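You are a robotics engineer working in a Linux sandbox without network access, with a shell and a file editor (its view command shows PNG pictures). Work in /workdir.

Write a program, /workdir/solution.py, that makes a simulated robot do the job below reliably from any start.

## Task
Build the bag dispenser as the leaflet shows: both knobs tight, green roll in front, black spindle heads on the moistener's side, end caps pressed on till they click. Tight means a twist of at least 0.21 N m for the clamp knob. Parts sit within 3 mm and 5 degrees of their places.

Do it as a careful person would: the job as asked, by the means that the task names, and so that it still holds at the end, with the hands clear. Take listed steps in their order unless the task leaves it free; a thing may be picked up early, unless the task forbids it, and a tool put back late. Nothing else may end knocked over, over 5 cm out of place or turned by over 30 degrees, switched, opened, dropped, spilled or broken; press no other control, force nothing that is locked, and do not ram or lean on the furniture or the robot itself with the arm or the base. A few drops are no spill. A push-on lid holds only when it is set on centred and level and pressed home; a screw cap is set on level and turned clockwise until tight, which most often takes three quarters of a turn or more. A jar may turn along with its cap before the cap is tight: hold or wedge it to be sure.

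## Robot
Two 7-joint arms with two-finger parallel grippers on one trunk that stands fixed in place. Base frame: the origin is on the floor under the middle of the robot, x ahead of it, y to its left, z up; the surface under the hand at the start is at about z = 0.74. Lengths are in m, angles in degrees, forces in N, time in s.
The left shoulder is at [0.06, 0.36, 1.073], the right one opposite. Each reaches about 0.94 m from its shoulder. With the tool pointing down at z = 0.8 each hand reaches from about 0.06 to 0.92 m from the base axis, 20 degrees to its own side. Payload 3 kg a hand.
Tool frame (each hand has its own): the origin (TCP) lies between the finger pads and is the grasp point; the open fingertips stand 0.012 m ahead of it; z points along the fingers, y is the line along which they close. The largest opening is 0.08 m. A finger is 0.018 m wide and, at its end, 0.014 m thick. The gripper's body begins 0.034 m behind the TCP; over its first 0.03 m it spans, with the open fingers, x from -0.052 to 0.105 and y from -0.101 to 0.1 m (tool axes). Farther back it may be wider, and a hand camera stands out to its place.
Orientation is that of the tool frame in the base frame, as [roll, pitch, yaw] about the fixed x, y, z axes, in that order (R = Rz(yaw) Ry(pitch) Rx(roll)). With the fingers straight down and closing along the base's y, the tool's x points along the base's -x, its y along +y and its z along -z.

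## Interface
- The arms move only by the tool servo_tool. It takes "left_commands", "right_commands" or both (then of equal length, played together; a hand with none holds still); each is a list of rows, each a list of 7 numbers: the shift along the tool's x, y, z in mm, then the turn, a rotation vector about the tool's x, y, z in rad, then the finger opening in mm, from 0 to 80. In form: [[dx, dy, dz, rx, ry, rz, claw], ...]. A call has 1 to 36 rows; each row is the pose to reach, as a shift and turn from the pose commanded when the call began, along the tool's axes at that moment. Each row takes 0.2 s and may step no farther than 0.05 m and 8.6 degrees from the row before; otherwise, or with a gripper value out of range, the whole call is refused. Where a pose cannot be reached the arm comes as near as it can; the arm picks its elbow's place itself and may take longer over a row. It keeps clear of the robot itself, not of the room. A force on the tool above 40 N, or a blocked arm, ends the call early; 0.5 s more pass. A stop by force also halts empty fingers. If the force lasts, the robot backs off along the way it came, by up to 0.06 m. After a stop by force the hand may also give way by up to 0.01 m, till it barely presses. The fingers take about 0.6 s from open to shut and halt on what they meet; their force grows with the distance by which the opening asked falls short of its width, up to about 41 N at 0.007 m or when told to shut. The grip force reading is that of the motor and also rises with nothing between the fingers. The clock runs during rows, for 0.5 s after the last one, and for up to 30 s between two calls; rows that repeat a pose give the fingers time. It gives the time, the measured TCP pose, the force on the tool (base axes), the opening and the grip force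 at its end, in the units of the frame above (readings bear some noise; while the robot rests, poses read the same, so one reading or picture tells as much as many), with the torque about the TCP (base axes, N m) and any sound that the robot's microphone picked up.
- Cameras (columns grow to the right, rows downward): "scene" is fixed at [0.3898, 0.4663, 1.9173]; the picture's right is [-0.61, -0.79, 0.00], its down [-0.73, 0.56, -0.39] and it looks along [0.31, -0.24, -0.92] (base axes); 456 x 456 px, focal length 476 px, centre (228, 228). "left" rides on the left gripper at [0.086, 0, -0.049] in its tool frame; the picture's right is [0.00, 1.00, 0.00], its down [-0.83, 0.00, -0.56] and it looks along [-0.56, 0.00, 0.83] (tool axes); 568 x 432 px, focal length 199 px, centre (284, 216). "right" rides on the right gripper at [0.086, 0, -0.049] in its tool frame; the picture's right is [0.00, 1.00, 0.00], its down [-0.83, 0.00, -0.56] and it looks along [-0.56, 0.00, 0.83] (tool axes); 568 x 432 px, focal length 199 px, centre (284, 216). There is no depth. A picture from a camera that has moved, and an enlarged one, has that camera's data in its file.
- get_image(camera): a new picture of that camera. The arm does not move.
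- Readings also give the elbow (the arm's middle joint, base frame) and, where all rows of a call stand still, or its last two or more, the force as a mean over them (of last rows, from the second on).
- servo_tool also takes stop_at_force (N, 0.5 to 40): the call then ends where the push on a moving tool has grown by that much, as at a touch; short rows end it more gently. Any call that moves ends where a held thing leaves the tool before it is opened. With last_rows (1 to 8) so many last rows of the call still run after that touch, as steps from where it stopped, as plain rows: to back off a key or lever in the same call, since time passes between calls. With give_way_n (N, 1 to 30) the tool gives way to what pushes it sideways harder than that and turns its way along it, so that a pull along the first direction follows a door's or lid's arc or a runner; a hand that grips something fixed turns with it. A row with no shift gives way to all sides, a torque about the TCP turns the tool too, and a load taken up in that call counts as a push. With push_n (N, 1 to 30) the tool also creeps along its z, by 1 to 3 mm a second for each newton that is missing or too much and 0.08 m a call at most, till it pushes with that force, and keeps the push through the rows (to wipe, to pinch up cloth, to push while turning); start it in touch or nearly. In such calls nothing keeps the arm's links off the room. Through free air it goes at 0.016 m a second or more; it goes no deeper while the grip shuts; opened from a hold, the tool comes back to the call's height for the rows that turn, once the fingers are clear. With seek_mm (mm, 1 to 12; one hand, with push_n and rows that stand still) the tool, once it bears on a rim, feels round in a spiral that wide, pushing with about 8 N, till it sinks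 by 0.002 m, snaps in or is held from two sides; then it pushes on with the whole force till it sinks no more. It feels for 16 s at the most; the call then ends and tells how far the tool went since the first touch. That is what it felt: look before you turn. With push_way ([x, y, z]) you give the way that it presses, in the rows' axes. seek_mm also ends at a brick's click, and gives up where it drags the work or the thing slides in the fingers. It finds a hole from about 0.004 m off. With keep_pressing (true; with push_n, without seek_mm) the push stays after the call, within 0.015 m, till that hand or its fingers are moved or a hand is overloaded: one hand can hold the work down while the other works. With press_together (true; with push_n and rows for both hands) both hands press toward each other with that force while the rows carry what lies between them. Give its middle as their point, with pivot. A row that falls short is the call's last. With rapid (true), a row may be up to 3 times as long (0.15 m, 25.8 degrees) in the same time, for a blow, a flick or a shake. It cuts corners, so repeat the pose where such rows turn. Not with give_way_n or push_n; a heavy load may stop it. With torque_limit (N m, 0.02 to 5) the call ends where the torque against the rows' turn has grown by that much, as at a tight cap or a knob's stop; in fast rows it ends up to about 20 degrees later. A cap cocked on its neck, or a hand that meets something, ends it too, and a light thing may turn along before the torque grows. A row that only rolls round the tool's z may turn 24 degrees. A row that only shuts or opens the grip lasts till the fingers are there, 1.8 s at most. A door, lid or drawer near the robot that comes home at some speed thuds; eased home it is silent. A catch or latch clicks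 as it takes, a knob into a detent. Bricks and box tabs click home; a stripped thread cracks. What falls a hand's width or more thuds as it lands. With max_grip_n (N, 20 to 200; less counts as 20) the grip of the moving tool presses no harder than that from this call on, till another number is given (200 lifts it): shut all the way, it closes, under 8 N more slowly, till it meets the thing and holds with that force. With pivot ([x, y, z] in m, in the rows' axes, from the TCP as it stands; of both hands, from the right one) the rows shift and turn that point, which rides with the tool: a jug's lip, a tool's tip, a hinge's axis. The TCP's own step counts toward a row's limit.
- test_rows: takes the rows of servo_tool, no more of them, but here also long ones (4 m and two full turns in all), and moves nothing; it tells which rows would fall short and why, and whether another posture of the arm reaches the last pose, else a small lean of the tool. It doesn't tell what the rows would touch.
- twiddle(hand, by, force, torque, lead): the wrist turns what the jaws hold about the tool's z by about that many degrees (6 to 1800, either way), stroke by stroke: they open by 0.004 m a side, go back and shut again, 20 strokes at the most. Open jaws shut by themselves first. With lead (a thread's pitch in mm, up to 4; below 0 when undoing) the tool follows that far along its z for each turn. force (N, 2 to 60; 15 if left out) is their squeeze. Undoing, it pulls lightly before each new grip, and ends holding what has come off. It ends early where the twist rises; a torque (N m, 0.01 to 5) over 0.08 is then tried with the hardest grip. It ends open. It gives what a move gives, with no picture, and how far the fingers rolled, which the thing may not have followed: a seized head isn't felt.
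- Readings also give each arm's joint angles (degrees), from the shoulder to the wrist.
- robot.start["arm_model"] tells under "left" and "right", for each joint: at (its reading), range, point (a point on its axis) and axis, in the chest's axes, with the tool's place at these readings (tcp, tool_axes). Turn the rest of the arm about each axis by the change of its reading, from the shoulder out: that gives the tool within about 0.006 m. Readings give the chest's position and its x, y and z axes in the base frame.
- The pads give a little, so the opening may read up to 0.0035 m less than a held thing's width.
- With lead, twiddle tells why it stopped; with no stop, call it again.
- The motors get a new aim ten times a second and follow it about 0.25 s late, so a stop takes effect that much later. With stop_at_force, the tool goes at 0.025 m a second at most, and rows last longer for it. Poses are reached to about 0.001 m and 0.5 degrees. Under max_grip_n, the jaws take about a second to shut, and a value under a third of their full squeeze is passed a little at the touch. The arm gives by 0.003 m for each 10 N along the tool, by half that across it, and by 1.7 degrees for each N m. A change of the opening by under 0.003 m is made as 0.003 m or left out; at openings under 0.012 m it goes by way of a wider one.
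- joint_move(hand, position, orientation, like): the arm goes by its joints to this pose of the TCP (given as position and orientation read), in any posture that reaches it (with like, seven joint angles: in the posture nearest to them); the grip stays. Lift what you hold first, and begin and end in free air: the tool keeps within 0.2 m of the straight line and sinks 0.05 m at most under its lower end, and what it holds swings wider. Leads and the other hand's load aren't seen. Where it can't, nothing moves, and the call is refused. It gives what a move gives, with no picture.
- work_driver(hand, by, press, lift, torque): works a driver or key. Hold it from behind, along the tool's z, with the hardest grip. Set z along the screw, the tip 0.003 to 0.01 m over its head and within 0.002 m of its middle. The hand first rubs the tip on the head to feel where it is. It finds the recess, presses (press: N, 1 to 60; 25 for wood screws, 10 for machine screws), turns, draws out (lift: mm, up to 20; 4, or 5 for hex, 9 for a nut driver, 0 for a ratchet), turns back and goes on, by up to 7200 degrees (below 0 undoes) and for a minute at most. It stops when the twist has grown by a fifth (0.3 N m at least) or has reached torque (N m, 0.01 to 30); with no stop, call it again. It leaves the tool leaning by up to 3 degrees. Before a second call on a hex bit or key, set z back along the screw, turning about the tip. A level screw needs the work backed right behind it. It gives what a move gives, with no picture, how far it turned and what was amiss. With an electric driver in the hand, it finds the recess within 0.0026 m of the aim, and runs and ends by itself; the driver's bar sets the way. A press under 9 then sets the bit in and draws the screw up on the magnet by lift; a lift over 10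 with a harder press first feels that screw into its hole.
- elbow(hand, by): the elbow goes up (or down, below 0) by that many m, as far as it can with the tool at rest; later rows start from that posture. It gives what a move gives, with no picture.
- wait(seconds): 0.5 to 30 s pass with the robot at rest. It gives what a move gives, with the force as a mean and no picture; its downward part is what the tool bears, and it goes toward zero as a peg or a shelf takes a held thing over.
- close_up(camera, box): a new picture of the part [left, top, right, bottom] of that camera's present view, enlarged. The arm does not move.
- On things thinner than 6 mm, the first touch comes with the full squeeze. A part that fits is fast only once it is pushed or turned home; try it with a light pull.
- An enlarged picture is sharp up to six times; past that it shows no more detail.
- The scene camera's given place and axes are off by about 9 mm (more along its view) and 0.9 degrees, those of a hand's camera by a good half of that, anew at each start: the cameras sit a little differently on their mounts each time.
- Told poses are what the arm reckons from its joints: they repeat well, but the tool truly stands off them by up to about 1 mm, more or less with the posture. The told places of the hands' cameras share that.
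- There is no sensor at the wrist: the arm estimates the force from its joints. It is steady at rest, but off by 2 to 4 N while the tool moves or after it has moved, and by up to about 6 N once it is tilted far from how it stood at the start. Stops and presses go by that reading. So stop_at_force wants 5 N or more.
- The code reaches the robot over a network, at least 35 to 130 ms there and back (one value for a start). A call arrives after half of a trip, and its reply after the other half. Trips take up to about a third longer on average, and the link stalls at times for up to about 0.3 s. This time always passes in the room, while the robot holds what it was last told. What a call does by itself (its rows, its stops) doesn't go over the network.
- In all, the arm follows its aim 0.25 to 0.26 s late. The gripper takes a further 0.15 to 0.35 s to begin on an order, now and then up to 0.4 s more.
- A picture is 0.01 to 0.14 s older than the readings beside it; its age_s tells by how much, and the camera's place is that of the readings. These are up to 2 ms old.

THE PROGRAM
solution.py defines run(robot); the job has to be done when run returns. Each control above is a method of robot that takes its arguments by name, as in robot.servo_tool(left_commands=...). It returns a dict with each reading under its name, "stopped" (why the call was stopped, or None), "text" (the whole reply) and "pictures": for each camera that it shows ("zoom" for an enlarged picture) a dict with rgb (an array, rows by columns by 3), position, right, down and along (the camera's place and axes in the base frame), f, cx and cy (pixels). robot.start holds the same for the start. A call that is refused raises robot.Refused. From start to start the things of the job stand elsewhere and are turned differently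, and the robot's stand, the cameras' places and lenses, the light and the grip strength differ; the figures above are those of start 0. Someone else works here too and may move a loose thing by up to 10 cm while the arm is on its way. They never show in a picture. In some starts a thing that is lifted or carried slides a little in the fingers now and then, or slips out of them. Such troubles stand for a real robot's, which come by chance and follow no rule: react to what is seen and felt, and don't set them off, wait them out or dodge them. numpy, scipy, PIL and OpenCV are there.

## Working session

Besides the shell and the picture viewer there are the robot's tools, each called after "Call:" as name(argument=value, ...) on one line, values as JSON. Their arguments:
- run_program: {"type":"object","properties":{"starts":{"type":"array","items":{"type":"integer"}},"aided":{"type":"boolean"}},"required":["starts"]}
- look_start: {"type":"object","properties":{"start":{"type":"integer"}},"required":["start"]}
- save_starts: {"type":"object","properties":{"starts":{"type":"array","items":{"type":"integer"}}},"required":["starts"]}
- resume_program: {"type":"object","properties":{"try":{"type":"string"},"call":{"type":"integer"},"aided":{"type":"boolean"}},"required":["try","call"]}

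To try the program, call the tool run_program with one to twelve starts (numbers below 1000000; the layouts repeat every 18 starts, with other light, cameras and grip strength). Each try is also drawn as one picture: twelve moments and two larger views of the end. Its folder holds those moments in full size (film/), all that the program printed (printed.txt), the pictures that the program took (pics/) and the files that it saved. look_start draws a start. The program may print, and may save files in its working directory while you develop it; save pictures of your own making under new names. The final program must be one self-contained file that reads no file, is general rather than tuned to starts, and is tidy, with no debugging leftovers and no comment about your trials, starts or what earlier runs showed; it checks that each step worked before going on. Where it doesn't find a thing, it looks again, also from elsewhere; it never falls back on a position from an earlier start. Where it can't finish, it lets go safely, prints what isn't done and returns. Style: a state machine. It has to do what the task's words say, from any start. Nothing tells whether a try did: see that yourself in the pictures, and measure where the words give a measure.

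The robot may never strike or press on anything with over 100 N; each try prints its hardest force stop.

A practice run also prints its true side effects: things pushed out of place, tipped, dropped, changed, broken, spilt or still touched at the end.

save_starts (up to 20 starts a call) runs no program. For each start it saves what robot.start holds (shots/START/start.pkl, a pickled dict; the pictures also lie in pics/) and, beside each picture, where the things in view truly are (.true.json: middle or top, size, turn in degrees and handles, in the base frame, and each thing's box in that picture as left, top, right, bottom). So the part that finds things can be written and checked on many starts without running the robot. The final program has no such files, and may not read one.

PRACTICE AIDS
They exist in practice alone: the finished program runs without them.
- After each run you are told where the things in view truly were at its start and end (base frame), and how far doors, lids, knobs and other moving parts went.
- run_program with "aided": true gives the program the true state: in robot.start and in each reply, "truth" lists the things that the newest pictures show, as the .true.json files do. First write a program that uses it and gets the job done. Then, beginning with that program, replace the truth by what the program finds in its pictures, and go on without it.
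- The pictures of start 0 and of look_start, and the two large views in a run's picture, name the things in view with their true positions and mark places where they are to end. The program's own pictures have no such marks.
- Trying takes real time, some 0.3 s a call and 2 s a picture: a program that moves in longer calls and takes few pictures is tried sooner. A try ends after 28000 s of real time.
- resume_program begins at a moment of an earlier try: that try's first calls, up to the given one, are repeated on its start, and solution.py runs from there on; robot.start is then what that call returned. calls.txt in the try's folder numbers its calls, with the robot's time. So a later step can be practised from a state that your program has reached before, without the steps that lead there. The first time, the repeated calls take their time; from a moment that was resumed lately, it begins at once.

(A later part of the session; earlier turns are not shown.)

```bash
cd /workdir && cat src/f_handling.py
```

```text
# ---------------------------------------------------------------- picking and placing

Grip = collections.namedtuple("Grip", "pose width spare cost")
Plan = collections.namedtuple("Plan", "arm grip pick place")
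HOVER = 0.065


def grips(points, closing, width, spare, tilts=(0, 12, -12, 25, -25, 40, -40), way=-Z, back=0.0):
    """Grips on points of a drawing, the first point being the best, with the camera on either side."""
    found = []
    for (rank, point), sign, tilt in itertools.product(enumerate(points), (1, -1), tilts):
        fingers = rot(closing, tilt) @ way
        axes = np.column_stack([np.cross(sign * closing, fingers), sign * closing, fingers])
        found.append(Grip(frame((point - back * fingers) * MM, axes), width * MM, spare * MM, 0.4 * rank))
    return found


def edge_grips(height):
    """Grips across a plate that lies flat, near one end and with the camera beyond that end."""
    return [grip for way, x in itertools.product((Y, -Y), (52, -52))
            for grip in grips([(x, 0, height / 2)], Z, height, min(12, 80 - height), (0, 15, -15), way, 9.8) if grip.pose[0, 0] * x > 0]


def wide_or_narrow(options, spare, cost):
    """Adds the same grips with less room to spare between the open fingers."""
    return options + [grip._replace(spare=spare * MM, cost=grip.cost + cost) for grip in options]


ANY_TILT = range(-180, 180, 15)
ROLL_GRIPS = wide_or_narrow(grips([(0, 0, 5), (-20, 0, 5), (20, 0, 5)], Y, 51.6, 14, (0, 12, -12)), 6, 0.2)
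GRIPS = {
    CHEEK: grips([(0, y, 75) for y in (0, 20, -20, 40, -40, 55, -55)], X, 5, 28),
    KNOB: grips([(0, 0, 30)], Y, 29.5, 16),
    SPINDLE: grips([(-13, 0, 6)], Y, 23.5, 14),
    RED_ROLL: ROLL_GRIPS,
    GREEN_ROLL: ROLL_GRIPS,
    CAP: grips([(-2, 0, 5)], Y, 22.4, 16) + [grip._replace(cost=1) for grip in grips([(0, 0, 5)], X, 20, 14)],
    NOTICE: wide_or_narrow(grips([(0, 0, 65), (30, 0, 65), (-30, 0, 65)], Y, 5, 40), 20, 1.5),
    TONGUE: wide_or_narrow(grips([(0, 0, 27.5), (30, 0, 30), (-30, 0, 30)], Y, 4.6, 28), 16, 1.5),
    MOISTENER: grips([(0, 0, 23)], Y, 40, 14),
}
RESCUE_GRIPS = {
    CHEEK: (grips([(60, y, 2.5) for y in (0, 22, -22)], Z, 5, 22, way=-X) + grips([(-8, y, 2.5) for y in (0, 22, -22)], Z, 5, 16, way=X, back=7)
            + grips([(0, y, 80) for y in (68, -68, 79, -79)], X, 5, 28, (0, 25, -25, 40, -40, 55, -55))),
    KNOB: grips([(0, 0, 24)], Y, 29.5, 14, ANY_TILT, back=6) + grips([(0, 0, 5)], Y, 17.8, 18, (120, 135, 150, -120, -135, -150), back=6),
    SPINDLE: grips([(-11, 0, 0)], Y, 23.5, 14, ANY_TILT, back=6) + grips([(x, 0, 0) for x in (25, 45, 65)], Y, 12, 14, back=7),
    RED_ROLL: grips([(35, 0, 0)], Y, 51.6, 14, ANY_TILT, back=5) + grips([(-35, 0, 0)], Y, 51.6, 14, ANY_TILT, back=5),
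    CAP: grips([(3, 0, 0)], Y, 22.4, 14, ANY_TILT, back=7) + grips([(-3, 0, 0)], Y, 22.4, 14, ANY_TILT, back=7),
    NOTICE: edge_grips(75),
    TONGUE: edge_grips(32),
    MOISTENER: grips([(0, 0, 16)], Y, 40, 14, ANY_TILT, back=6),
}
RESCUE_GRIPS[GREEN_ROLL] = RESCUE_GRIPS[RED_ROLL]
ROUND_ABOUT = {KNOB: Z, MOISTENER: Z, SPINDLE: X, CAP: X, RED_ROLL: X, GREEN_ROLL: X}
REVERSIBLE = (RED_ROLL, GREEN_ROLL, TONGUE)
THIN = 0.006


def alike(kind, pose):
    """The poses in which a part looks and works the same."""
    axis, turns = ROUND_ABOUT.get(kind), [np.eye(3)]
    if axis is not None:
        across = np.cross(pose[2, :3], axis)
        level = np.degrees(np.arctan2(np.cross(Y, across) @ axis, across[1])) if np.linalg.norm(across) > 0.3 else 0.0
        turns = [rot(axis, level + angle) for angle in range(0, 360, 15)]
    if kind in REVERSIBLE:
        turns += [turn @ rot(Z, 180) for turn in turns]
    return [pose @ frame(axes=turn) for turn in turns]


def upright(part):
    return max(pose[2, 2] for pose in alike(part.kind, part.pose)) > 0.9


def anyhow(tool):
    return True


class Handler(World):
    """Takes parts up, carries them and puts them down."""

    def ranked(self, arm, tools, extras=itertools.repeat(0.0)):
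        """The tool poses that are in reach, cheapest first."""
        found = []
        for tool, extra in zip(tools, extras):
            if tool[2, 2] < -0.48:
                strain = arm.strain(tool)
                if strain < 1:
                    found.append((extra + np.linalg.norm(lean_of(tool)) / 35 + strain + abs(arm.turn_of(tool) - arm.middle_turn(tool)) / 500, tool))
        return sorted(found, key=lambda option: option[0])

    def first_clear(self, arm, options, opening, skip=(), least=1.5 * MM):
        """The cheapest option that the hand can come down to."""
        best = np.inf, None
        for cost, tool in options:
            if cost >= best[0]:
                break
            room = min(self.room(arm, tool @ drawn(0, 0, -back), opening, skip) for back in (0, 15, 35))
            cost += 60 * max(0.0, 0.005 - room)
            if room > least and cost < best[0] and arm.strain(tool @ drawn(0, 0, -HOVER / MM)) < 1:
                best = cost, tool
        return best

    def picks(self, arm, part, grip):
        """The tool poses for a grip. A thin wall that stands free swings into fingers that come at it aslant."""
        tools = [pose @ grip.pose for pose in alike(part.kind, part.pose)]
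        swings = (0, 10, -10, 20, -20, 30, -30, 38, -38) if grip.width < THIN and part not in self.block.riders else (0,)
        swung = [frame(tool[:3, 3], rot(unit(np.cross(tool[:3, 1], Z)), swing) @ tool[:3, :3]) if swing else tool
                 for tool in tools for swing in swings]
        return self.ranked(arm, swung, itertools.cycle(np.abs(swings) / 40))

    def yielding(self, part):
        """A roll next to a roll makes way for a finger that comes down between them."""
        rolls = self.loose(RED_ROLL) + self.loose(GREEN_ROLL)
        return [roll for roll in rolls if roll is not part] if part in rolls else []

    def choose(self, part, target, arms=None, options=None, needs=anyhow):
        """The best hand and grip with which a part can be taken from where it is and put at a target.

        A grip that has been tried again and again since the last part went on is given up for another.
        """
        drafts = []
        for arm, grip in itertools.product(arms or self.arms, options or GRIPS[part.kind]):
            picks = self.picks(arm, part, grip)
            places = picks and self.ranked(arm, filter(needs, [pose @ grip.pose for pose in alike(part.kind, target)]))
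            if places:
                cost = grip.cost + 0.5 * max(0, self.tried[arm, id(grip)] - 1)
                drafts.append((cost + picks[0][0] + places[0][0], cost, arm, grip, picks, places))
        best, yielding = (np.inf, None), self.yielding(part)
        for bound, own_cost, arm, grip, picks, places in sorted(drafts, key=lambda draft: draft[0]):
            if bound < best[0]:
                cost_there, place = self.first_clear(arm, places, grip.width + 0.004, [part], 0.5 * MM)
                if cost_there == np.inf:
                    continue
                cost_here, pick = self.first_clear(arm, picks, grip.width + grip.spare)
                if pick is None and yielding and grip.spare < 0.01:
                    picks = [(cost + 2, tool) for cost, tool in picks if self.room(arm, tool, 0.0, [part]) > 2 * MM]
                    cost_here, pick = self.first_clear(arm, picks, grip.width + grip.spare, yielding)
                if own_cost + cost_here + cost_there < best[0]:
                    best = own_cost + cost_here + cost_there, Plan(arm, grip, pick, place)
        return best[1]

    def take(self, part, planner):
        """Takes up a part as a planner wants it, after a last look from above; gives the plan, if there is one."""
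        for _ in range(3):
            plan, before = planner(), part.pose
            if not plan:
                return None
            log('take', part.kind.name, plan.arm.name, P(plan.pick), P(plan.place))  # DEV
            self.visit(plan.arm, plan.pick @ drawn(0, 0, -HOVER / MM), (plan.grip.width + plan.grip.spare) / MM)
            if not self.measure(plan.arm, part):
                break
            distance, angle = gap(before, part.pose)
            if distance < 0.008 and angle < 10:
                self.tried[plan.arm, id(plan.grip)] += 1
                self.grasp(part, plan.arm, plan.grip, part.pose @ inv(before) @ plan.pick)
                held_at = apply(inv(part.pose), plan.arm.pose[:3, 3])
                sunk = max(0.0, TABLE - apply(part.pose, part.shape.cloud)[:, 2].min())
                plan.arm.move(shifted(plan.arm.pose, (0.035 + sunk) * Z), step=0.01)
                self.check_load(plan.arm, ROUGH[1:] + FINE[2:])
                plan.arm.true_up(0.6 * apply(inv(plan.arm.pose) @ part.pose, held_at)[1] * (part.support > 0.4))
                return plan
        raise Lost(part)

    def grasp(self, part, arm, grip, tool):
        near = tool @ drawn(0, 0, -35)
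        if arm.play(arm.between(arm.pose, near, 0.005) + arm.between(near, tool, 0.005), stop_at_force=15)["stopped"]:
            raise Lost(part)
        arm.settle(tool, 0.6 * MM)
        arm.set_claw(0)
        if not -0.005 < arm.opening - grip.width < 0.003:
            raise Lost(part)
        for carrier in self.things:
            carrier.riders = [rider for rider in carrier.riders if rider is not part]
        if part.holder:
            part.holder.let_go()
        arm.load, part.holder, arm.width = part, arm, arm.opening
        part.fast = False
        if grip.width < THIN:
            part.pose = arm.pose @ inv(grip.pose)

    def check_load(self, arm, spreads=ROUGH[3:] + FINE[2:]):
        """Measures how a part sits in the fingers."""
        if not self.measure(arm, arm.load, spreads):
            raise Lost(arm.load)

    def release(self, arm, spare=0.005):
        """Opens a little and draws the hand back."""
        arm.set_claw((arm.opening + 2 * MM + spare) / MM)
        arm.let_go()
        arm.move(arm.pose @ drawn(0, 0, -HOVER / MM), step=0.015)

    def tool_for(self, arm, target, like):
        """The tool pose nearest to a given one that puts the load at a target."""
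        tools = [pose @ inv(arm.load.pose) @ arm.pose for pose in alike(arm.load.kind, target)]
        return min(tools, key=lambda tool: gap(tool, like)[1])

    def free_spots(self, part, pose, keep_off=()):
        """Places on the table for a part, nearest first, away from all else and from the base's way."""
        here = pose[:2, 3]
        places = [np.array([x, y]) for x in np.arange(self.top.front + 0.05, 0.9, 0.025) for y in np.arange(-0.4, 0.56, 0.025)]
        for place in sorted(places, key=lambda place: np.linalg.norm(place - here)):
            spot = shifted(pose, np.r_[place - here, 0])
            if (apply(spot, part.shape.cloud)[:, 0].min() > self.top.front + 0.025 and self.distance(part.shape, spot, [part]) >= FAR
                    and all(clearance(part.shape, spot, *taken) >= FAR for taken in keep_off)):
                yield spot

    def put_down(self, arm, spot, like, clear=0.005):
        """Sets the load down; from a height of clear on, it goes by touch."""
        part = arm.load
        self.visit(arm, shifted(self.tool_for(arm, spot, like), (clear + 0.02) * Z))
        self.measure(arm, part)
        above = shifted(self.tool_for(arm, spot, like), clear * Z)
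        arm.move(above, step=0.01)
        arm.settle(above)
        arm.feel(-(clear + 1 * MM) * Z, 7)
        self.release(arm, 0.012)
        part.pose = spot
        self.settle(part, 0.02, 30)
        return self.measure(arm, part) or self.measure(arm, part, WIDE)

    def unload(self, arm):
        """Empties a hand: a plate goes back into its slot if it can, anything else onto a free spot of the table."""
        part = arm.load
        poses = sorted((part.lying(rest) for rest, _ in part.kind.rests[:1] + part.kind.falls[:2]), key=lambda pose: gap(pose, part.pose)[1])
        poses.append(shifted(part.pose, (TABLE - apply(part.pose, part.shape.cloud)[:, 2].min()) * Z))
        slots = [self.block.pose @ SLOTS[part.kind]] if part.kind in SLOTS else []
        for spot in itertools.chain(slots, *(self.free_spots(part, pose) for pose in poses)):
            tools = self.ranked(arm, [pose @ inv(part.pose) @ arm.pose for pose in alike(part.kind, spot)])
            _, tool = self.first_clear(arm, tools, arm.opening + 0.014, [part])
            if tool is not None:
                self.put_down(arm, spot, tool, 0.005 if spot[2, 3] < TABLE + 0.004 or not slots else 0.015)
                return
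        raise Trouble(f"there is no place to put the {part.kind.name} down")

    def shift_to(self, part, spots):
        """Carries a part to the first of some spots that a hand can bring it to."""
        options = GRIPS[part.kind] if upright(part) else []
        if not self.lifts(part, options):
            options = options + [plan.grip for plan in self.rescues(part)]
        for spot in spots if options else ():
            plan = self.take(part, lambda: self.choose(part, spot, options=options))
            if plan:
                if not self.put_down(plan.arm, spot, plan.place):
                    raise Lost(part)
                return
        raise Trouble(f"there is no place to which a hand can bring the {part.kind.name}")

    def spots_for(self, part, poses, planner):
        """Free spots, near some poses, from which a planner would know how to go on with a part."""
        spots = itertools.chain(*zip(*(itertools.islice(self.free_spots(part, pose), 0, 240, 3 + len(poses)) for pose in poses)))
        for spot in spots:
            lies, part.pose = part.pose, spot
            plan, part.pose = planner(), lies
            if plan:
                yield spot

    def relay(self, part, target, planner):
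        """Puts a part down where a planner can go on with it, for a target that is out of the first hand's reach."""
        poses = [flat(*place[:2], heading(target[:3, 0])) @ part.kind.rests[0][0] for place in (target[:3, 3], (target[:3, 3] + part.middle) / 2)]
        self.shift_to(part, self.spots_for(part, poses, planner))

    def stand_up(self, part, target):
        """Turns a fallen round part the right way up. One that is upside down or hemmed in is first laid elsewhere.

        A cap that stands on end is let go a little aslant, since no hand can lean far enough to lay it flat.
        """
        def righted():
            usual = flat(*part.middle[:2], heading(target[:3, 0])) @ part.kind.rests[0][0]
            return [usual @ frame(2.5 * MM * Z, rot(Y, tilt)) for tilt in (20, -20)] if part.kind is CAP else [usual]

        def planner():
            return any(self.choose(part, pose, options=RESCUE_GRIPS[part.kind]) for pose in righted())

        near = itertools.islice(self.spots_for(part, righted(), lambda: True), 20)
        laid = [part.lying(rest, turn) for rest, turns in part.kind.falls[:2] for turn in turns[::2]]
        self.shift_to(part, itertools.chain(near, self.spots_for(part, laid, planner)))

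    def set_aside(self, part, keep_off):
        self.shift_to(part, itertools.islice(self.free_spots(part, part.pose, keep_off), 0, 40, 2))

    def rescues(self, part):
        return self.lifts(part, RESCUE_GRIPS[part.kind])

    def lifts(self, part, options):
        """The ways in which a part can be lifted at all with some grips, the best first."""
        found = []
        for arm, grip in itertools.product(self.arms, options):
            cost, pick = self.first_clear(arm, self.picks(arm, part, grip), grip.width + grip.spare)
            if pick is not None:
                found.append((grip.cost + cost, Plan(arm, grip, pick, pick)))
        return [plan for _, plan in sorted(found, key=lambda option: option[0])]

    def meeting(self, giver, change, opening):
        """A pose for a laden hand at which the other, offset from it by a change, can take over; each leans to its own side."""
        down, across = unit(Z + change[:3, 2]), unit(Z - change[:3, 2])
        axes = np.column_stack([-Z, -giver.side * Y, -giver.side * X]) @ np.array([down, across, np.cross(down, across)])
        for height, y, x in itertools.product((0.11, 0.17, 0.24), (-0.15, 0.2, 0.03), (0.68, 0.6)):
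            mine = frame((x, y, TABLE + height) - axes @ change[:3, 3] / 2, axes)
            if (len(self.ranked(giver, [mine, mine @ drawn(0, 0, -65)]) + self.ranked(giver.other, [mine @ change, mine @ change @ drawn(0, 0, -130)])) == 4
                    and min(self.room_laden(giver, mine), self.room(giver.other, mine @ change, opening, [giver.load])) > 0.015):
                return mine
        return None

    def pass_on(self, giver, target):
        """Passes the load in mid-air to the other hand, in a grip in which it can go to a target; gives the plan."""
        taker, part, options = giver.other, giver.load, []
        for grip in GRIPS[part.kind]:
            places = self.ranked(taker, [pose @ grip.pose for pose in alike(part.kind, target)])
            cost, place = self.first_clear(taker, places, grip.width + 0.004, [part], 0.5 * MM)
            options += [(grip.cost + cost, grip, inv(giver.pose) @ part.pose @ drawn(0, 0, 0, turn) @ grip.pose, place)
                        for turn in ((0, 180) if part.kind in SLOTS else (0,))]
        for cost, grip, change, place in sorted(options, key=lambda option: option[0]):
            opening = grip.width + grip.spare
            if cost == np.inf or any(clearance(giver.hand(), np.eye(4), taker.hand(opening), change @ drawn(0, 0, -back)) < FAR for back in (0, 30)):
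                continue
            mine = self.meeting(giver, change, opening)
            if mine is not None:
                log('pass', part.kind.name, giver.name, P(mine), P(mine @ change))  # DEV
                on_part = inv(part.pose) @ giver.pose @ change
                self.park(taker)
                self.travel(giver, mine)
                self.check_load(giver)
                self.travel(taker, part.pose @ on_part @ drawn(0, 0, -130), opening / MM)
                self.grasp(part, taker, grip, part.pose @ on_part)
                self.release(giver, 0.01)
                self.park(giver)
                self.check_load(taker, ROUGH[1:] + FINE[2:])
                return Plan(taker, grip, None, place)
        raise Trouble(f"the {part.kind.name} cannot be passed from hand to hand")

    def drag_clear(self, part):
        """Presses shut fingers on a fallen plate that cannot be gripped, and draws it to where it can be."""
        flat_down = min((part.lying(frame(2.5 * MM * Z, rot(X, angle))) for angle in (90, -90)), key=lambda pose: gap(pose, part.pose)[1])
        for spot in self.spots_for(part, [flat_down], lambda: self.rescues(part)):
            way = (apply(spot, part.shape.middle) - part.middle) * (1, 1, 0)
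            for arm in sorted(self.arms, key=lambda arm: np.linalg.norm(part.middle - arm.shoulder)):
                tools = [posture(part.middle + 0.024 * Z, turn, lean * np.cross(unit((part.middle - arm.shoulder) * (1, 1, 0)), Z))
                         for turn, lean in itertools.product(CLOCK, (0, 15, 30))]
                tools = [tool for tool in tools if all(self.room(arm, shifted(tool, k * way / 3), 0.0, [part]) > 0.012 for k in (1, 2, 3))]
                _, tool = self.first_clear(arm, self.ranked(arm, tools), 0.0, [part], 0.012)
                if tool is not None and arm.strain(shifted(tool, way)) < 1:
                    log('drag', part.kind.name, P(tool), way)  # DEV
                    self.visit(arm, shifted(tool, 0.03 * Z), 0)
                    arm.feel(-0.045 * Z, 7)
                    arm.play(arm.between(arm.pose, shifted(arm.pose, way), 0.005), push_n=9, push_way=(-arm.pose[2, :3]).tolist())
                    arm.move(shifted(arm.pose, 0.05 * Z), step=0.01)
                    part.pose = spot
                    if not self.measure(arm, part, WIDE):
                        raise Lost(part)
                    return
        raise Trouble(f"the {part.kind.name} lies where no hand can get it")

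    def bring(self, part, target, planner):
        """Works a part that no hand can take straight to a target nearer to it; gives a plan once it is in the right hand."""
        if upright(part):
            return self.relay(part, target, planner)
        if part.kind in ROUND_ABOUT:
            return self.stand_up(part, target)
        plan = self.take(part, lambda: next(iter(self.rescues(part)), None))
        return self.pass_on(plan.arm, target) if plan else self.drag_clear(part)
```

```bash
cd /workdir && cat src/b_shape.py | sed -n 1,317p
```

```text
# ---------------------------------------------------------------- solids and shapes

class Box:
    def __init__(self, low, high, colour):
        self.low, self.high = np.minimum(low, high) * MM, np.maximum(low, high) * MM
        self.colour = colour

    def distance(self, points):
        beyond = np.maximum(self.low - points, points - self.high)
        return np.linalg.norm(beyond.clip(0), axis=1) + beyond.max(1).clip(None, 0)

    def cuts(self, points, rays, margin):
        near, far = (self.low - margin - points) / rays, (self.high + margin - points) / rays
        return np.minimum(near, far).max(1).clip(0) < np.maximum(near, far).min(1).clip(None, 1)

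    def cloud(self):
        """Points along the twelve edges."""
        steps = [np.linspace(a, b, int((b - a) / CLOUD_STEP) + 2) for a, b in zip(self.low, self.high)]
        grid = np.stack(np.meshgrid(*steps), axis=-1).reshape(-1, 3)
        return grid[(np.isclose(grid, self.low) | np.isclose(grid, self.high)).sum(1) > 1]

    def top(self, up):
        """Points round the face that looks most nearly up."""
        axis, points = np.abs(up).argmax(), self.cloud()
        return points[np.isclose(points[:, axis], (self.high if up[axis] > 0 else self.low)[axis])]


class Rod:
    def __init__(self, start, end, radius, colour, bore=0.0):
        self.start, along = np.array(start) * MM, (np.array(end) - start) * MM
        self.axis, self.length = unit(along), np.linalg.norm(along)
        self.radius, self.bore, self.colour = radius * MM, bore * MM, colour

    def _split(self, vectors):
        height = vectors @ self.axis
        return height, vectors - height[:, None] * self.axis

    def distance(self, points):
        height, radial = self._split(points - self.start)
        away = np.linalg.norm(radial, axis=1)
        sideways = np.maximum(away - self.radius, self.bore - away) if self.bore else away - self.radius
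        beyond = np.c_[sideways, np.maximum(-height, height - self.length)]
        return np.linalg.norm(beyond.clip(0), axis=1) + beyond.max(1).clip(None, 0)

    def cuts(self, points, rays, margin):
        (height, radial), (climb, way) = self._split(points - self.start), self._split(rays)
        speed = (way ** 2).sum(1) + 1e-15
        middle = -(radial * way).sum(1) / speed
        half = np.sqrt((middle ** 2 - ((radial ** 2).sum(1) - (self.radius + margin) ** 2) / speed).clip(0))
        near, far = (-margin - height) / (climb + 1e-12), (self.length + margin - height) / (climb + 1e-12)
        enter = np.maximum(middle - half, np.minimum(near, far)).clip(0)
        return enter < np.minimum(middle + half, np.maximum(near, far)).clip(None, 1)

    def cloud(self):
        heights = np.linspace(0, self.length, int(self.length / CLOUD_STEP / 2) + 2)
        spokes = self.radius * circle(self.axis, max(8, int(2 * np.pi * self.radius / CLOUD_STEP)))
        return (self.start + heights[:, None, None] * self.axis + spokes).reshape(-1, 3)

    def flanks(self, eye, step):
        """The two lines along which the rod's side turns away from an eye."""
        toward = self._split((eye - self.start)[None])[1][0]
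        ratio = min(self.radius / np.linalg.norm(toward), 1.0)
        middles = self.start + shares(self.length / MM, step) * self.length * self.axis
        for sign in (1, -1):
            normal = ratio * unit(toward) + sign * np.sqrt(1 - ratio ** 2) * np.cross(self.axis, unit(toward))
            yield np.stack(np.broadcast_arrays(middles + self.radius * normal, self.axis, normal), axis=1)


class Shape:
    """A thing as edges to look for in a picture and as coloured solids that take up room."""

    def __init__(self, step=2.0):
        self.step = step
        self.edges = np.zeros((0, 4, 3))
        self.solids, self.rounds = [], []

    def _add(self, points, tangents, face_a, face_b):
        rows = np.stack(np.broadcast_arrays(points * MM, tangents, face_a, face_b), axis=1)
        self.edges = np.concatenate([self.edges, rows])

    def line(self, a, b, face_a, face_b):
        self._add(a + shares(np.linalg.norm(b - a), self.step) * (b - a), unit(b - a), face_a, face_b)

    def rim(self, centre, axis, radius, side=1):
        """A circular edge of a face that looks along axis; side is -1 for a hole."""
        radial = circle(axis, max(16, int(3 * np.pi * radius / self.step)))
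        self._add(np.array(centre) + radius * radial, np.cross(axis, radial), axis, side * radial)

    def outline(self, corners, axis, low, high):
        """The edges of a counter-clockwise outline that is drawn out along a coordinate axis."""
        normal, first, second = np.roll(np.eye(3), -axis, axis=0)
        corners = np.array([u * first + v * second for u, v in corners])
        sides = unit(np.cross(np.roll(corners, -1, axis=0) - corners, normal))
        for k, corner in enumerate(corners):
            after = corners[(k + 1) % len(corners)]
            self.line(corner + low * normal, after + low * normal, -normal, sides[k])
            self.line(corner + high * normal, after + high * normal, normal, sides[k])
            self.line(corner + low * normal, corner + high * normal, sides[k - 1], sides[k])

    def fill(self, low, high, colour=None):
        self.solids.append(Box(low, high, colour))

    def box(self, low, high, colour=None):
        self.outline([low[:2], (high[0], low[1]), high[:2], (low[0], high[1])], 2, low[2], high[2])
        self.fill(low, high, colour)

    def rod(self, start, end, radius, colour=None, rims=(0, 0), bore=0.0):
        """A cylinder; rims tells by how much each end's edge is rounded off, or None to leave it out."""
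        rod = Rod(start, end, radius, colour, bore)
        for centre, axis, rounding in ((start, -rod.axis, rims[0]), (end, rod.axis, rims[1])):
            if rounding is not None:
                self.rim(centre - rounding * axis, axis, radius - rounding)
        self.solids.append(rod)
        self.rounds.append(rod)

    def cloud(self):
        return np.vstack([solid.cloud() for solid in self.solids])

    def bounds(self):
        return Box(self.cloud.min(0) / MM, self.cloud.max(0) / MM, None)

    def middle(self):
        return (self.bounds.low + self.bounds.high) / 2

    def radius(self):
        return np.linalg.norm(self.bounds.high - self.bounds.low) / 2

    def colours(self):
        return sorted({solid.colour for solid in self.solids if solid.colour})

    def distance(self, points, colour=None):
        return np.min([solid.distance(points) for solid in self.solids if colour in (None, solid.colour)], axis=0)

    def seen_from(self, eye):
        """Points, tangents and outward normals (zero on creases) of the edges that face an eye."""
        points, tangents, face_a, face_b = self.edges.transpose(1, 0, 2)
        front_a, front_b = ((face * (eye - points)).sum(1) > 0 for face in (face_a, face_b))
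        outward = (face_a + face_b) * (front_a != front_b)[:, None]
        found = [np.stack([points, tangents, outward], axis=1)[front_a | front_b]]
        found += [flank for rod in self.rounds for flank in rod.flanks(eye, self.step)]
        return np.concatenate(found).transpose(1, 0, 2)

    def hides(self, points, eye, margin):
        """Which points are hidden from an eye by the solids, grown by a margin."""
        rays = eye - points
        rays[np.abs(rays) < 1e-9] = 1e-9
        hidden = self.bounds.cuts(points, rays, abs(margin))
        if hidden.any():
            hidden[hidden] = np.any([solid.cuts(points[hidden], rays[hidden], margin) for solid in self.solids], axis=0)
        return hidden


def clearance(shape, pose, other, other_pose):
    """The distance between two shapes, up to FAR; below zero where they overlap."""
    least = FAR
    for a, b, change in ((shape, other, inv(other_pose) @ pose), (other, shape, inv(pose) @ other_pose)):
        points = apply(change, a.cloud)
        points = points[((points > b.bounds.low - FAR) & (points < b.bounds.high + FAR)).all(1)]
        if len(points):
            least = min(least, b.distance(points).min())
    return least


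# ---------------------------------------------------------------- drawings

BASE_TOP, FOOT_TOP, WALL_TOP = 8.0, 5.0, 85.0
STUD, WALL, RING = 115.0, 62.5, (116.0, -61.5)
HOLE, NOTCH, NOTCH_FLOOR, LAP = (36.0, 48.0), 72.0, 65.0, 8.0
SLOT, SLOT_FLOOR = 28.0, 8.0
CRADLES = ((-75, 30, 26), (-75, -30, 26))


def draw_base():
    shape = Shape(3)
    shape.outline([(-141.2, -87.2), (141.2, -87.2), (141.2, 87.2), (-141.2, 87.2)], 2, 0, BASE_TOP - 0.2)
    shape.fill((-141, -87, 0), (141, 87, BASE_TOP - 0.2), "grey")
    shape.step = 1.5
    for side in (1, -1):
        shape.rod((side * STUD, 0, BASE_TOP), (side * STUD, 0, 28), 4, rims=(None, 0.4))
        for y in (24, -24):
            shape.rod((side * 83, y, BASE_TOP), (side * 83, y, 14), 3, rims=(None, None))
    shape.rod((*RING, BASE_TOP), (*RING, 14), 24.5, "black", bore=20.6)
    shape.rim((*RING, 14), Z, 20.6, -1)
    return shape


def draw_cheek():
    shape = Shape(2)
    inner, outer = NOTCH - 3.1, NOTCH + 3.1
    half = [(83, 0), (83, WALL_TOP), (outer, WALL_TOP), (outer, NOTCH_FLOOR), (inner, NOTCH_FLOOR), (inner, WALL_TOP)]
    shape.outline(half + [(-y, z) for y, z in half[::-1]], 0, -2.5, 2.5)
    shape.fill((-2.5, -83, 0), (2.5, 83, NOTCH_FLOOR), "green")
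    shape.fill((-2.5, -inner, 0), (2.5, inner, WALL_TOP), "green")
    shape.box((-13.5, -34, 0), (70.5, 34, FOOT_TOP), "green")
    for side in (1, -1):
        shape.fill((-2.5, side * outer, 0), (2.5, side * 83, WALL_TOP), "green")
        shape.rim((20.5, side * 24, FOOT_TOP), Z, 3.4, -1)
        for y in (HOLE[0], -HOLE[0]):
            shape.rim((side * 2.5, y, HOLE[1]), side * X, 6.7, -1)
    shape.rim((STUD - WALL, 0, FOOT_TOP), Z, 4.45, -1)
    return shape


def draw_knob():
    shape = Shape(1.5)
    shape.rod((0, 0, 17.8), (0, 0, 31), 14.7, "black", rims=(0, 0.4))
    shape.rod((0, 0, 0), (0, 0, 17.8), 8.9, "black", rims=(0, None))
    return shape


def draw_spindle():
    shape = Shape(2)
    shape.rod((-20, 0, 0), (0, 0, 0), 11.7, "black")
    shape.rod((0, 0, 0), (140, 0, 0), 6, "grey", rims=(0, None))
    shape.step = 0.9
    shape.rim((140, 0, 0), X, 6)
    shape.rim((145.8, 0, 0), X, 2.5)
    shape.step = 2.5
    shape.fill((140, -2, -2), (145.5, 2, 2))
    return shape


def draw_roll(colour):
    shape = Shape(2.5)
    shape.rod((-56, 0, 0), (56, 0, 0), 25.8, colour, rims=(0.3, 0.3))
    for side in (1, -1):
        shape.rim((side * 56, 0, 0), side * X, 9.3, -1)
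    return shape


def draw_cap():
    shape = Shape(1.2)
    shape.rod((-8, 0, 0), (10, 0, 0), 11.9, "orange", rims=(0, 0.3))
    shape.rod((-10, 0, 0), (-8, 0, 0), 9.9, "orange", rims=(0, None))
    shape.rim((10, 0, 0), X, 7.4, -1)
    return shape


def draw_plate(top, thickness):
    """A plate with two laps in its lower edge; top is the right half of its upper edge, from the end inward."""
    shape = Shape(2)
    inner, outer, height = WALL - 3.1, WALL + 3.1, top[0][1]
    half = [(inner, 0), (inner, LAP), (outer, LAP), (outer, 0), (78, 0)] + top
    shape.outline([(z, -x) for x, z in half] + [(z, x) for x, z in half[::-1]], 1, -thickness / 2, thickness / 2)
    shape.fill((-78, -thickness / 2, LAP), (78, thickness / 2, height), "plain")
    for low, high in ((-78, -outer), (-inner, inner), (outer, 78)):
        shape.fill((low, -thickness / 2, 0), (high, thickness / 2, height), "plain")
    return shape


def draw_tongue():
    shape = draw_plate([(78, 32), (38.7, 32), (35, 46), (25, 46), (21.3, 32)], 4.6)
    for side in (1, -1):
        shape.fill((side * 25, -2.3, 0), (side * 35, 2.3, 46), "plain")
    return shape


def draw_moistener():
    shape = Shape(1.5)
    shape.rod((0, 0, 0), (0, 0, 27.5), 20, "blue", rims=(0.7, 0.7))
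    shape.rod((0, 0, 27.5), (0, 0, 32.5), 15, "yellow", rims=(None, 0.4))
    return shape


def draw_rest(with_spindles):
    shape = Shape(3)
    shape.box((-55, -52, 0), (55, 52, 7), "wood")
    for x in (-55, 45):
        for low, high in ((-52, -37), (-23, 23), (37, 52)):
            shape.box((x, low, 7), (x + 10, high, 28), "wood")
    for x, y, z in CRADLES if with_spindles else ():
        shape.rod((x - 20, y, z), (x, y, z), 11.7, "black")
        shape.rod((x, y, z), (x + 140, y, z), 6, "grey")
    return shape


def draw_block(with_notice):
    shape = Shape(3)
    shape.outline([(-87.5, -50), (87.5, -50), (87.5, 50), (-87.5, 50)], 2, 0, 20)
    shape.fill((-87.5, -50, 0), (87.5, 50, SLOT_FLOOR), "wood")
    for low, high in ((-50, -SLOT - 3.5), (3.5 - SLOT, SLOT - 3.5), (SLOT + 3.5, 50)):
        shape.fill((-87.5, low, 0), (87.5, high, 20), "wood")
    if with_notice:
        shape.box((-78, SLOT - 2.5, 20), (78, SLOT + 2.5, 83), "grey")
    return shape


def draw_leaflet():
    shape = Shape(8)
    shape.outline([(0, -210), (4, -210), (4, 210), (0, 210)], 2, 0, 310)
    shape.fill((0, -210, 30), (4, 210, 310))
    shape.fill((0, -210, 0), (4, 210, 30), "grey")
    return shape


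@functools.cache
def draw_hand(opening, with_camera):
    """The gripper in the tool's frame, at a finger opening in whole millimetres."""
    shape = Shape()
    for side in (1, -1):
        for inner, outer, width, back, front in ((0, 15, 9, -8, 12), (4, 19, 10, -15, -8), (6, 27, 10.5, -40, -15)):
            shape.fill((-width, side * (opening / 2 + inner), back), (width, side * (opening / 2 + outer), front))
    shape.fill((-17, -101, -50), (17, 101, -34))
    shape.fill((-23, -101, -110), (23, 101, -50))
    if with_camera:
        shape.fill((-52, -15, -82), (-23, 15, -45))
        shape.fill((23, -10, -105), (80, 10, -72))
        shape.fill((74, -22, -85), (106, 22, -46))
        shape.rod((0, 0, -110), (0, 0, -230), 48)
    return shape
```

```bash
cd /workdir && cat build.py dev/hooks.py dev/m_x.py dev/m_full.py kin.py t12.py t13.py; cat res.sh lg.sh
```

```text
import sys,glob
s=''.join(open(f).read() for f in sorted(glob.glob('/workdir/src/*.py')))
if len(sys.argv)==1: s=''.join(l for l in s.splitlines(True) if not l.rstrip().endswith('# DEV'))
else:
    s+=open('/workdir/dev/hooks.py').read()
    if len(sys.argv)>2: s+='\n'+'\n'.join(sys.argv[2:])+'\n'
    s+=open(f'/workdir/dev/m_{sys.argv[1]}.py').read()
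compile(s,'solution.py','exec');open('/workdir/solution.py','w').write(s);print(len(s.splitlines()),'lines')


# ================= DEV HOOKS =================
import pickle, os, time as _time
np.set_printoptions(suppress=True, precision=2, linewidth=200)
DEV = dict(world=None, n=0, calls=0, t=0)
KINDS = {k.name: k for k in list(globals().values()) if isinstance(k, Kind) and k not in (FULL_BLOCK, FULL_REST)}
def P(T):
    return f"{np.round(T[:3,3]*1000,1)} {np.round(Rotation.from_matrix(T[:3,:3]).as_euler('xyz',degrees=True),1)}"
def D(T):
    v = untwist(T); return f"{np.round(v[:3]*1000,2)} {np.round(np.degrees(v[3:]),2)}"
def log(*a): print(f"[{DEV['calls']} {DEV['t']:.0f}s v{DEV['n']}]", *a, flush=True)
_look = Arm.look
def look(self, *a, **k):
    v = _look(self, *a, **k); DEV['calls'] += 1
    os.makedirs('v', exist_ok=True); w = DEV['world']
    pickle.dump(dict(rgb=v.rgb, f=v.focal, c=v.centre, tool=v.tool, name=self.name, opening=self.opening, mount=self.mount, tone=self.table_tone,
                     things=[(t.kind.name, t.pose, t.holder and t.holder.name) for t in w.things] if w else []), open(f"v/{DEV['n']:03d}.pkl", 'wb'))
    v.id = DEV['n']; DEV['n'] += 1
    return v
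Arm.look = look
_call = Arm.call
def call(self, control, **k):
    r = _call(self, control, **k); DEV['calls'] += 1; DEV['t'] = r['time_s']
    opts = {a: b for a, b in k.items() if 'commands' not in a}
    if r['stopped'] or r.get('heard') or opts or DEV.get('verbose'):
        log('   ', self.name, control, opts, P(self.pose), 'F', self.force, 'M', self.torque, 'w', round(self.opening*1000,1), r[self.name+'_finger_force'], '|', r['stopped'], {a: b for a, b in r.items() if a not in DEV['keys'] and 'joints allow' not in a and 'stopped in' not in a and 'mean force' not in a})
    return r
Arm.call = call
_winit = World.__init__
def winit(self, robot):
    _winit(self, robot); DEV['world'] = self; DEV['keys'] = set(robot.start) | {'truth'}
World.__init__ = winit
def report(w):
    for t in w.things: log('    stock', t.kind.name, np.round(t.middle*1000,1), P(t.pose), round(t.support,2))
    for a in w.arms: log('    mount', a.name, D(inv(MOUNT) @ a.mount))
def snap(w, tag):
    """state for resume_program, keyed by the number of calls made so far"""
    idx = {id(t): k for k, t in enumerate(w.things)}
    st = dict(top=tuple(w.top), things=[(t.kind.name, t.kind is FULL_BLOCK, t.pose, t.holder and t.holder.name, [idx[id(r)] for r in t.riders]) for t in w.things],
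              arms=[(a.mount, a.table_tone, a.claw, a.width, a.pose, a.opening) for a in w.arms], calls=DEV['calls'], extra=dict(fast=[k for k, t in enumerate(w.things) if t.fast], home=w.block_home))
    os.makedirs('s', exist_ok=True); pickle.dump(st, open(f"s/{DEV['calls']}.pkl", 'wb')); log('SNAP', tag)
def restore(w, path):
    st = pickle.load(open(path, 'rb')); w.top = TableTop(*st.get('top', (0.552,-.5,.65))); DEV['calls'] = st['calls']
    w.things = [Part(BLOCK if n == 'plate block' else KINDS[n], p) for n, full, p, h, r in st['things']]
    for t, (n, full, p, h, r) in zip(w.things, st['things']):
        t.riders = [w.things[k] for k in r]
        if h: t.holder = getattr(w, h); t.holder.load = t
    for a, v in zip(w.arms, st['arms']): a.mount, a.table_tone, a.claw, a.width, a.pose, a.opening = v
    w.base = w.all_of(BASE)[0]
    w.block = w.all_of(BLOCK)[0]
    w.block_home = st['extra']['home']
    for k in st['extra']['fast']: w.things[k].fast = True
_ainit = Arm.__init__
def ainit(self, robot, name):
    if name + '_position' not in robot.start:
        robot.start.update({h + k: v for h in HANDS for k, v in (('_position', [0,0,0]), ('_orientation', [0,0,0]), ('_gripper_width', 0.0), ('_contact_force', [0,0,0]), ('_torque', [0,0,0]), ('_joint angles', [0]*7))})
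    _ainit(self, robot, name)
Arm.__init__ = ainit
_measure = World.measure
def measure(self, arm, part, *a, **k):
    b = part.pose; ok = _measure(self, arm, part, *a, **k)
    log('   measure', arm.name, part.kind.name, 'held' if part.holder else '', round(part.support, 2), D(inv(b) @ part.pose))
    return ok
World.measure = measure
import builtins
_out = open('log.txt', 'w') if __name__ != '__main__' and 'TOP' not in globals() and not os.path.exists('/workdir/tmp/offline.%d' % os.getpid()) and os.getcwd() != '/workdir' else None
def log(*a):
    line = ' '.join(map(str, (f"[{DEV['calls']} {DEV['t']:.0f}s v{DEV['n']}]", *a)))
    print(line, file=_out, flush=True)
def run(robot):
    global SWING
    w = Job(robot); restore(w, '/workdir/runs/053_start115/s/87.pkl')
    for a in w.arms: a.read(robot.start)
    def yaw(arm, side, tag):
        c = w.fitted(CHEEK, cheek_place(side)); b = w.base
        vs = [arm.look(), arm.look(apply(b.pose, np.array((side * STUD, 0, 30)) * MM), 0.04)]
        keep = c.pose; riders = b.riders; b.riders = [c]
        before = b.pose
        fit([b], vs, w.things, ROUGH[2:] + FINE[2:], AS_SEEN); b.riders = []
        fit([b, c], vs, w.things, FINE[2:], np.array([.001, .001, 0, 0, 0, .015]))
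        d = untwist(inv(b.pose @ cheek_place(side)) @ c.pose)
        log('YAW', side, tag, np.round(d[:2] / MM, 1), round(np.degrees(d[5]), 2), 'base', D(inv(before) @ b.pose), 'knob', knob and round(w.inspect(arm, knob, knob_place(side), (side * STUD, 0, 30))[2] / MM, 1) if False else '')
        b.pose = before; b.riders = riders; c.pose = keep
    for side in (1, -1):
        arm = w.hand_for(side)
        knob = w.start_knob(side)
        w.visit(arm, shifted(w.over_knob(side), 0.03 * Z), 42)
        w.inspect(arm, knob, knob_place(side), (side * STUD, 0, 30))
        arm.move(shifted(w.over_knob(side), 0.004 * Z))
        yaw(arm, side, 'first')
        for up, SWING in ((4, 8), (4, 8), (4, 15), (4, 15), (4, 15), (0, 8), (0, 8), (0, 8), (0, 12), (0, 12), (0, 15), (0, 15), (0, 15)):
            w.wind(arm, shifted(w.over_knob(side), up * MM * Z))
            arm.move(shifted(w.over_knob(side), 0.004 * Z))
            yaw(arm, side, (up, SWING))
        arm.move(shifted(w.over_knob(side), 0.06 * Z), step=0.015)
# offline kinematic harness: whole job on true layouts, no vision, no physics
from off import *
import time, traceback
QUIET = os.environ.get('V') is None
LINES = []
def log(*a):
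    line = ' '.join(map(str, a)); LINES.append(line)
    if not QUIET: print(line, flush=True)
import off
for k, v in dict(log=log, snap=lambda *a: None, report=lambda *a: None).items(): setattr(off, k, v)
class Refused(Exception): pass
class Fake:
    Refused = Refused
    def __init__(self, w): self.w = w; self.t = 0; self.calls = 0; self.warn = collections.Counter(); self.picks = 0; self.held = {}
    def width(self, arm, pose):
        pts = np.stack(np.meshgrid([-6, 0, 6], np.arange(-40, 40.1, .5), [-4, 2, 8, 11]), -1).reshape(-1, 3) * MM
        pts = pts[np.abs(pts[:, 1]) <= arm.opening / 2 + 1e-4]
        ys = [pts[t.shape.distance(apply(inv(t.pose) @ pose, pts)) < 0, 1] for t in self.w.things]
        for t, y in zip(self.w.things, ys):
            if t.kind is CHEEK and len(y): return 0.005
        ys = np.concatenate(ys); return float(np.ptp(ys)) if len(ys) else 0.0
    def servo_tool(self, **k):
        r = dict(stopped=None, time_s=self.t, text='x'); self.calls += 1
        for a in self.w.arms:
            pose, opening = a.pose, a.opening; rows = k.get(a.name + '_commands')
            if rows:
                assert 1 <= len(rows) <= 36
                prev = a.pose
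                for n, row in enumerate(rows):
                    pose = a.pose @ twist(np.r_[np.array(row[:3]) * MM, row[3:6]]); d, an = gap(prev, pose); prev = pose
                    if d > .0501 or an > 8.6: raise Refused(f'step {d} {an}')
                    where = next(f.name for f in traceback.extract_stack()[::-1] if f.name not in ('servo_tool', 'call', 'play', 'move', 'travel', 'visit', 'settle', 'feel', 'set_claw', '<genexpr>')) if n == 0 else where
                    if a.strain(pose) > 1.15: self.warn[f'strain {where}'] += 1
                    if n % 2 == 0 or n == len(rows) - 1:
                        if clearance(a.hand(), pose, a.other.hand(), a.other.pose) < 0.012: self.warn[f'hands {where}'] += 1
                        if where not in ('haul', 'slide_block', 'back_up', 'centre_roll', 'seat', 'put_down', 'set_cap', 'press_cap', 'release', 'grasp'):
                            if self.w.room(a, pose, a.opening, [a.load]) < -1 * MM: self.warn[f'room {where}'] += 1
                self.t += .2 * len(rows) + .5
                claw = rows[-1][6] * MM
                opening = claw if claw > 0 else a.opening if a.load else self.width(a, pose)
            r.update({a.name + '_position': pose[:3, 3], a.name + '_orientation': Rotation.from_matrix(pose[:3, :3]).as_euler('xyz', degrees=True),
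                      a.name + '_gripper_width': opening, a.name + '_contact_force': [0, 0, 0], a.name + '_torque': [0, 0, 0], a.name + '_finger_force': 0, a.name + '_joint angles': [0] * 7})
        return r
class Dry(Job):
    def measure(self, *a, **k): return True
    def sight(self, *a, **k): pass
    def on_survey(self): self.tour(); return State.BASE
    def tighten(self, knob, side):
        arm = self.hand_for(side); self.visit(arm, shifted(self.over_knob(side), 0.03 * Z), 42); arm.move(self.over_knob(side)); knob.pose = self.base.pose @ knob_place(side)
        arm.move(shifted(self.over_knob(side), 0.06 * Z))
    def squeeze(self): return True
    def inspect(self, *a, **k): return np.zeros(3)
    def on_inspect(self): self.done = True; return State.END
Arm.look = lambda *a, **k: None
Arm.call = off._call
def dry(s):
    t = true_world(s); w = Dry(t.left.robot); w.things, w.base, w.block, w.top = t.things, t.base, t.block, t.top; w.done = False
    for c in w.all_of(CAP):
        if c.pose[1, 0] > 0: c.pose = c.pose @ drawn(0, 0, 0, 180)
    rb = Fake(w)
    for a in w.arms: a.robot = rb
    LINES.clear(); return w, rb
def summary(s, w, rb, t0):
    takes = [l.split()[1] for l in LINES if l.startswith('take')]
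    print(s, 'OK ' if w.done else 'FAIL', f'{time.time()-t0:.0f}s sim {rb.t:.0f} hauls', sum('haul' in l for l in LINES), 'takes', len(takes), dict(collections.Counter(takes) - collections.Counter(cheek=2, knob=2, red=1, green=1, spindle=2, end=2, notice=1, tongue=1, moistener=1)),
          dict(rb.warn), set(l[:110] for l in LINES if 'TROUBLE' in l), flush=True)
if __name__ == '__main__':
    import io, contextlib
    for s in map(int, sys.argv[1:]):
        t0 = time.time(); w, rb = dry(s)
        with contextlib.redirect_stdout(io.StringIO() if QUIET else sys.stdout): w.run()
        summary(s, w, rb, t0)
# cheek yaw/offset against the base through a run
from off import *
import re
for r in sys.argv[1:]:
    L=open(rundir(r)+'/log.txt').read()
    ids=sorted({int(m[1]) for m in re.finditer(r'v(\d+)\]    sight',L)})
    last=int(re.search(r'v(\d+)\] STATE ROLLS',L)[1])
    out={1:[],-1:[]}
    for i in ids:
        if i>last:break
        w,vs=views(r,[i-2,i-1]);b=w.all_of(BASE)[0]
        cs=[c for c in w.all_of(CHEEK) if not c.holder and np.linalg.norm(apply(inv(b.pose),c.pose[:3,3])[:2])<.07]
        if not cs:continue
        c=min(cs,key=lambda c:np.linalg.norm(c.middle-vs[0].tool[:3,3]));side=int(np.sign(apply(inv(b.pose),c.pose[:3,3])[0]))
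        if side*apply(inv(b.pose),vs[0].tool[:3,3])[0]<0:continue
        b.riders=[c];fit([b],vs,w.things,ROUGH[2:]+FINE[2:],AS_SEEN);b.riders=[]
        fit([b,c],vs,w.things,FINE[2:],np.array([.001,.001,0,0,0,.015]))
        d=untwist(inv(b.pose@cheek_place(side))@c.pose)
        out[side].append(f'v{i}:({side*d[0]/MM:.1f},{np.degrees(d[5]):.2f})')
    for s in out:print(r,s,' '.join(out[s]))
# cheek yaw right after it was let go
from off import *
import re
for d in sorted(glob.glob('runs/04[1458]*')+glob.glob('runs/053*')+glob.glob('runs/0[6-9]*')):
    if len(sys.argv)>1 and int(d[5:8])<int(sys.argv[1]):continue
    r=d[5:8]+'.'+d.split('start')[1]
    try:L=open(d+'/log.txt').read()
    except:continue
    out=[]
    for m in re.finditer(r'v(\d+)\]    left cheek',L):
        i=int(m[1]);w,vs=views(r,[i-2,i-1]);b=w.all_of(BASE)[0]
        c=min(w.all_of(CHEEK),key=lambda c:np.linalg.norm(c.middle-vs[0].tool[:3,3]));side=int(np.sign(apply(inv(b.pose),c.pose[:3,3])[0]))
        b.riders=[c];fit([b],vs,w.things,ROUGH[2:]+FINE[2:],AS_SEEN);b.riders=[]
        fit([b,c],vs,w.things,FINE,np.array([.001,.001,0,0,0,.015]))
        e=untwist(inv(b.pose@cheek_place(side))@c.pose)
        out.append(f'{side}:({side*e[0]/MM:.1f},{np.degrees(e[5]):.2f})')
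    if out:print(r,*out,end=' | ')
grep "RESULT\|short\|as much\|left \(notice\|tongue\) [a-z]* \[" runs/$1/log.txt | sed 's/  */ /g; s/\[ /[/g; s/.*servo_tool {.stop_at_force.: \([0-9]*\)}.*F \(\[[^]]*\]\).*in row \([0-9]*\).*/   stop\1 row \3/; s/^\[[^]]*\]//; s/\(RESULT.*\)/\1@/' | tr '\n' ' ' | tr '@' '\n' | sed 's/stop8 row [0-9]*//g; s/short//g; s/  */ /g' | cut -c1-260
#!/bin/bash
# lg.sh RUN_start from to [extra grep -v]
grep -v "SNAP\|stock\|mount \|trials\|servo_tool {} .*None\|${4:-zzzz}" runs/$1/log.txt | awk -v a=${2:-0} -v b=${3:-99999} '{c=substr($1,2)+0; if(c>=a&&c<=b)print}' | sed 's/  */ /g; s/stopped in row/row/; s/the force on the tool changed by as much as was asked.*/touch/; s/\[ /[/g' | cut -c1-${W:-170}
```

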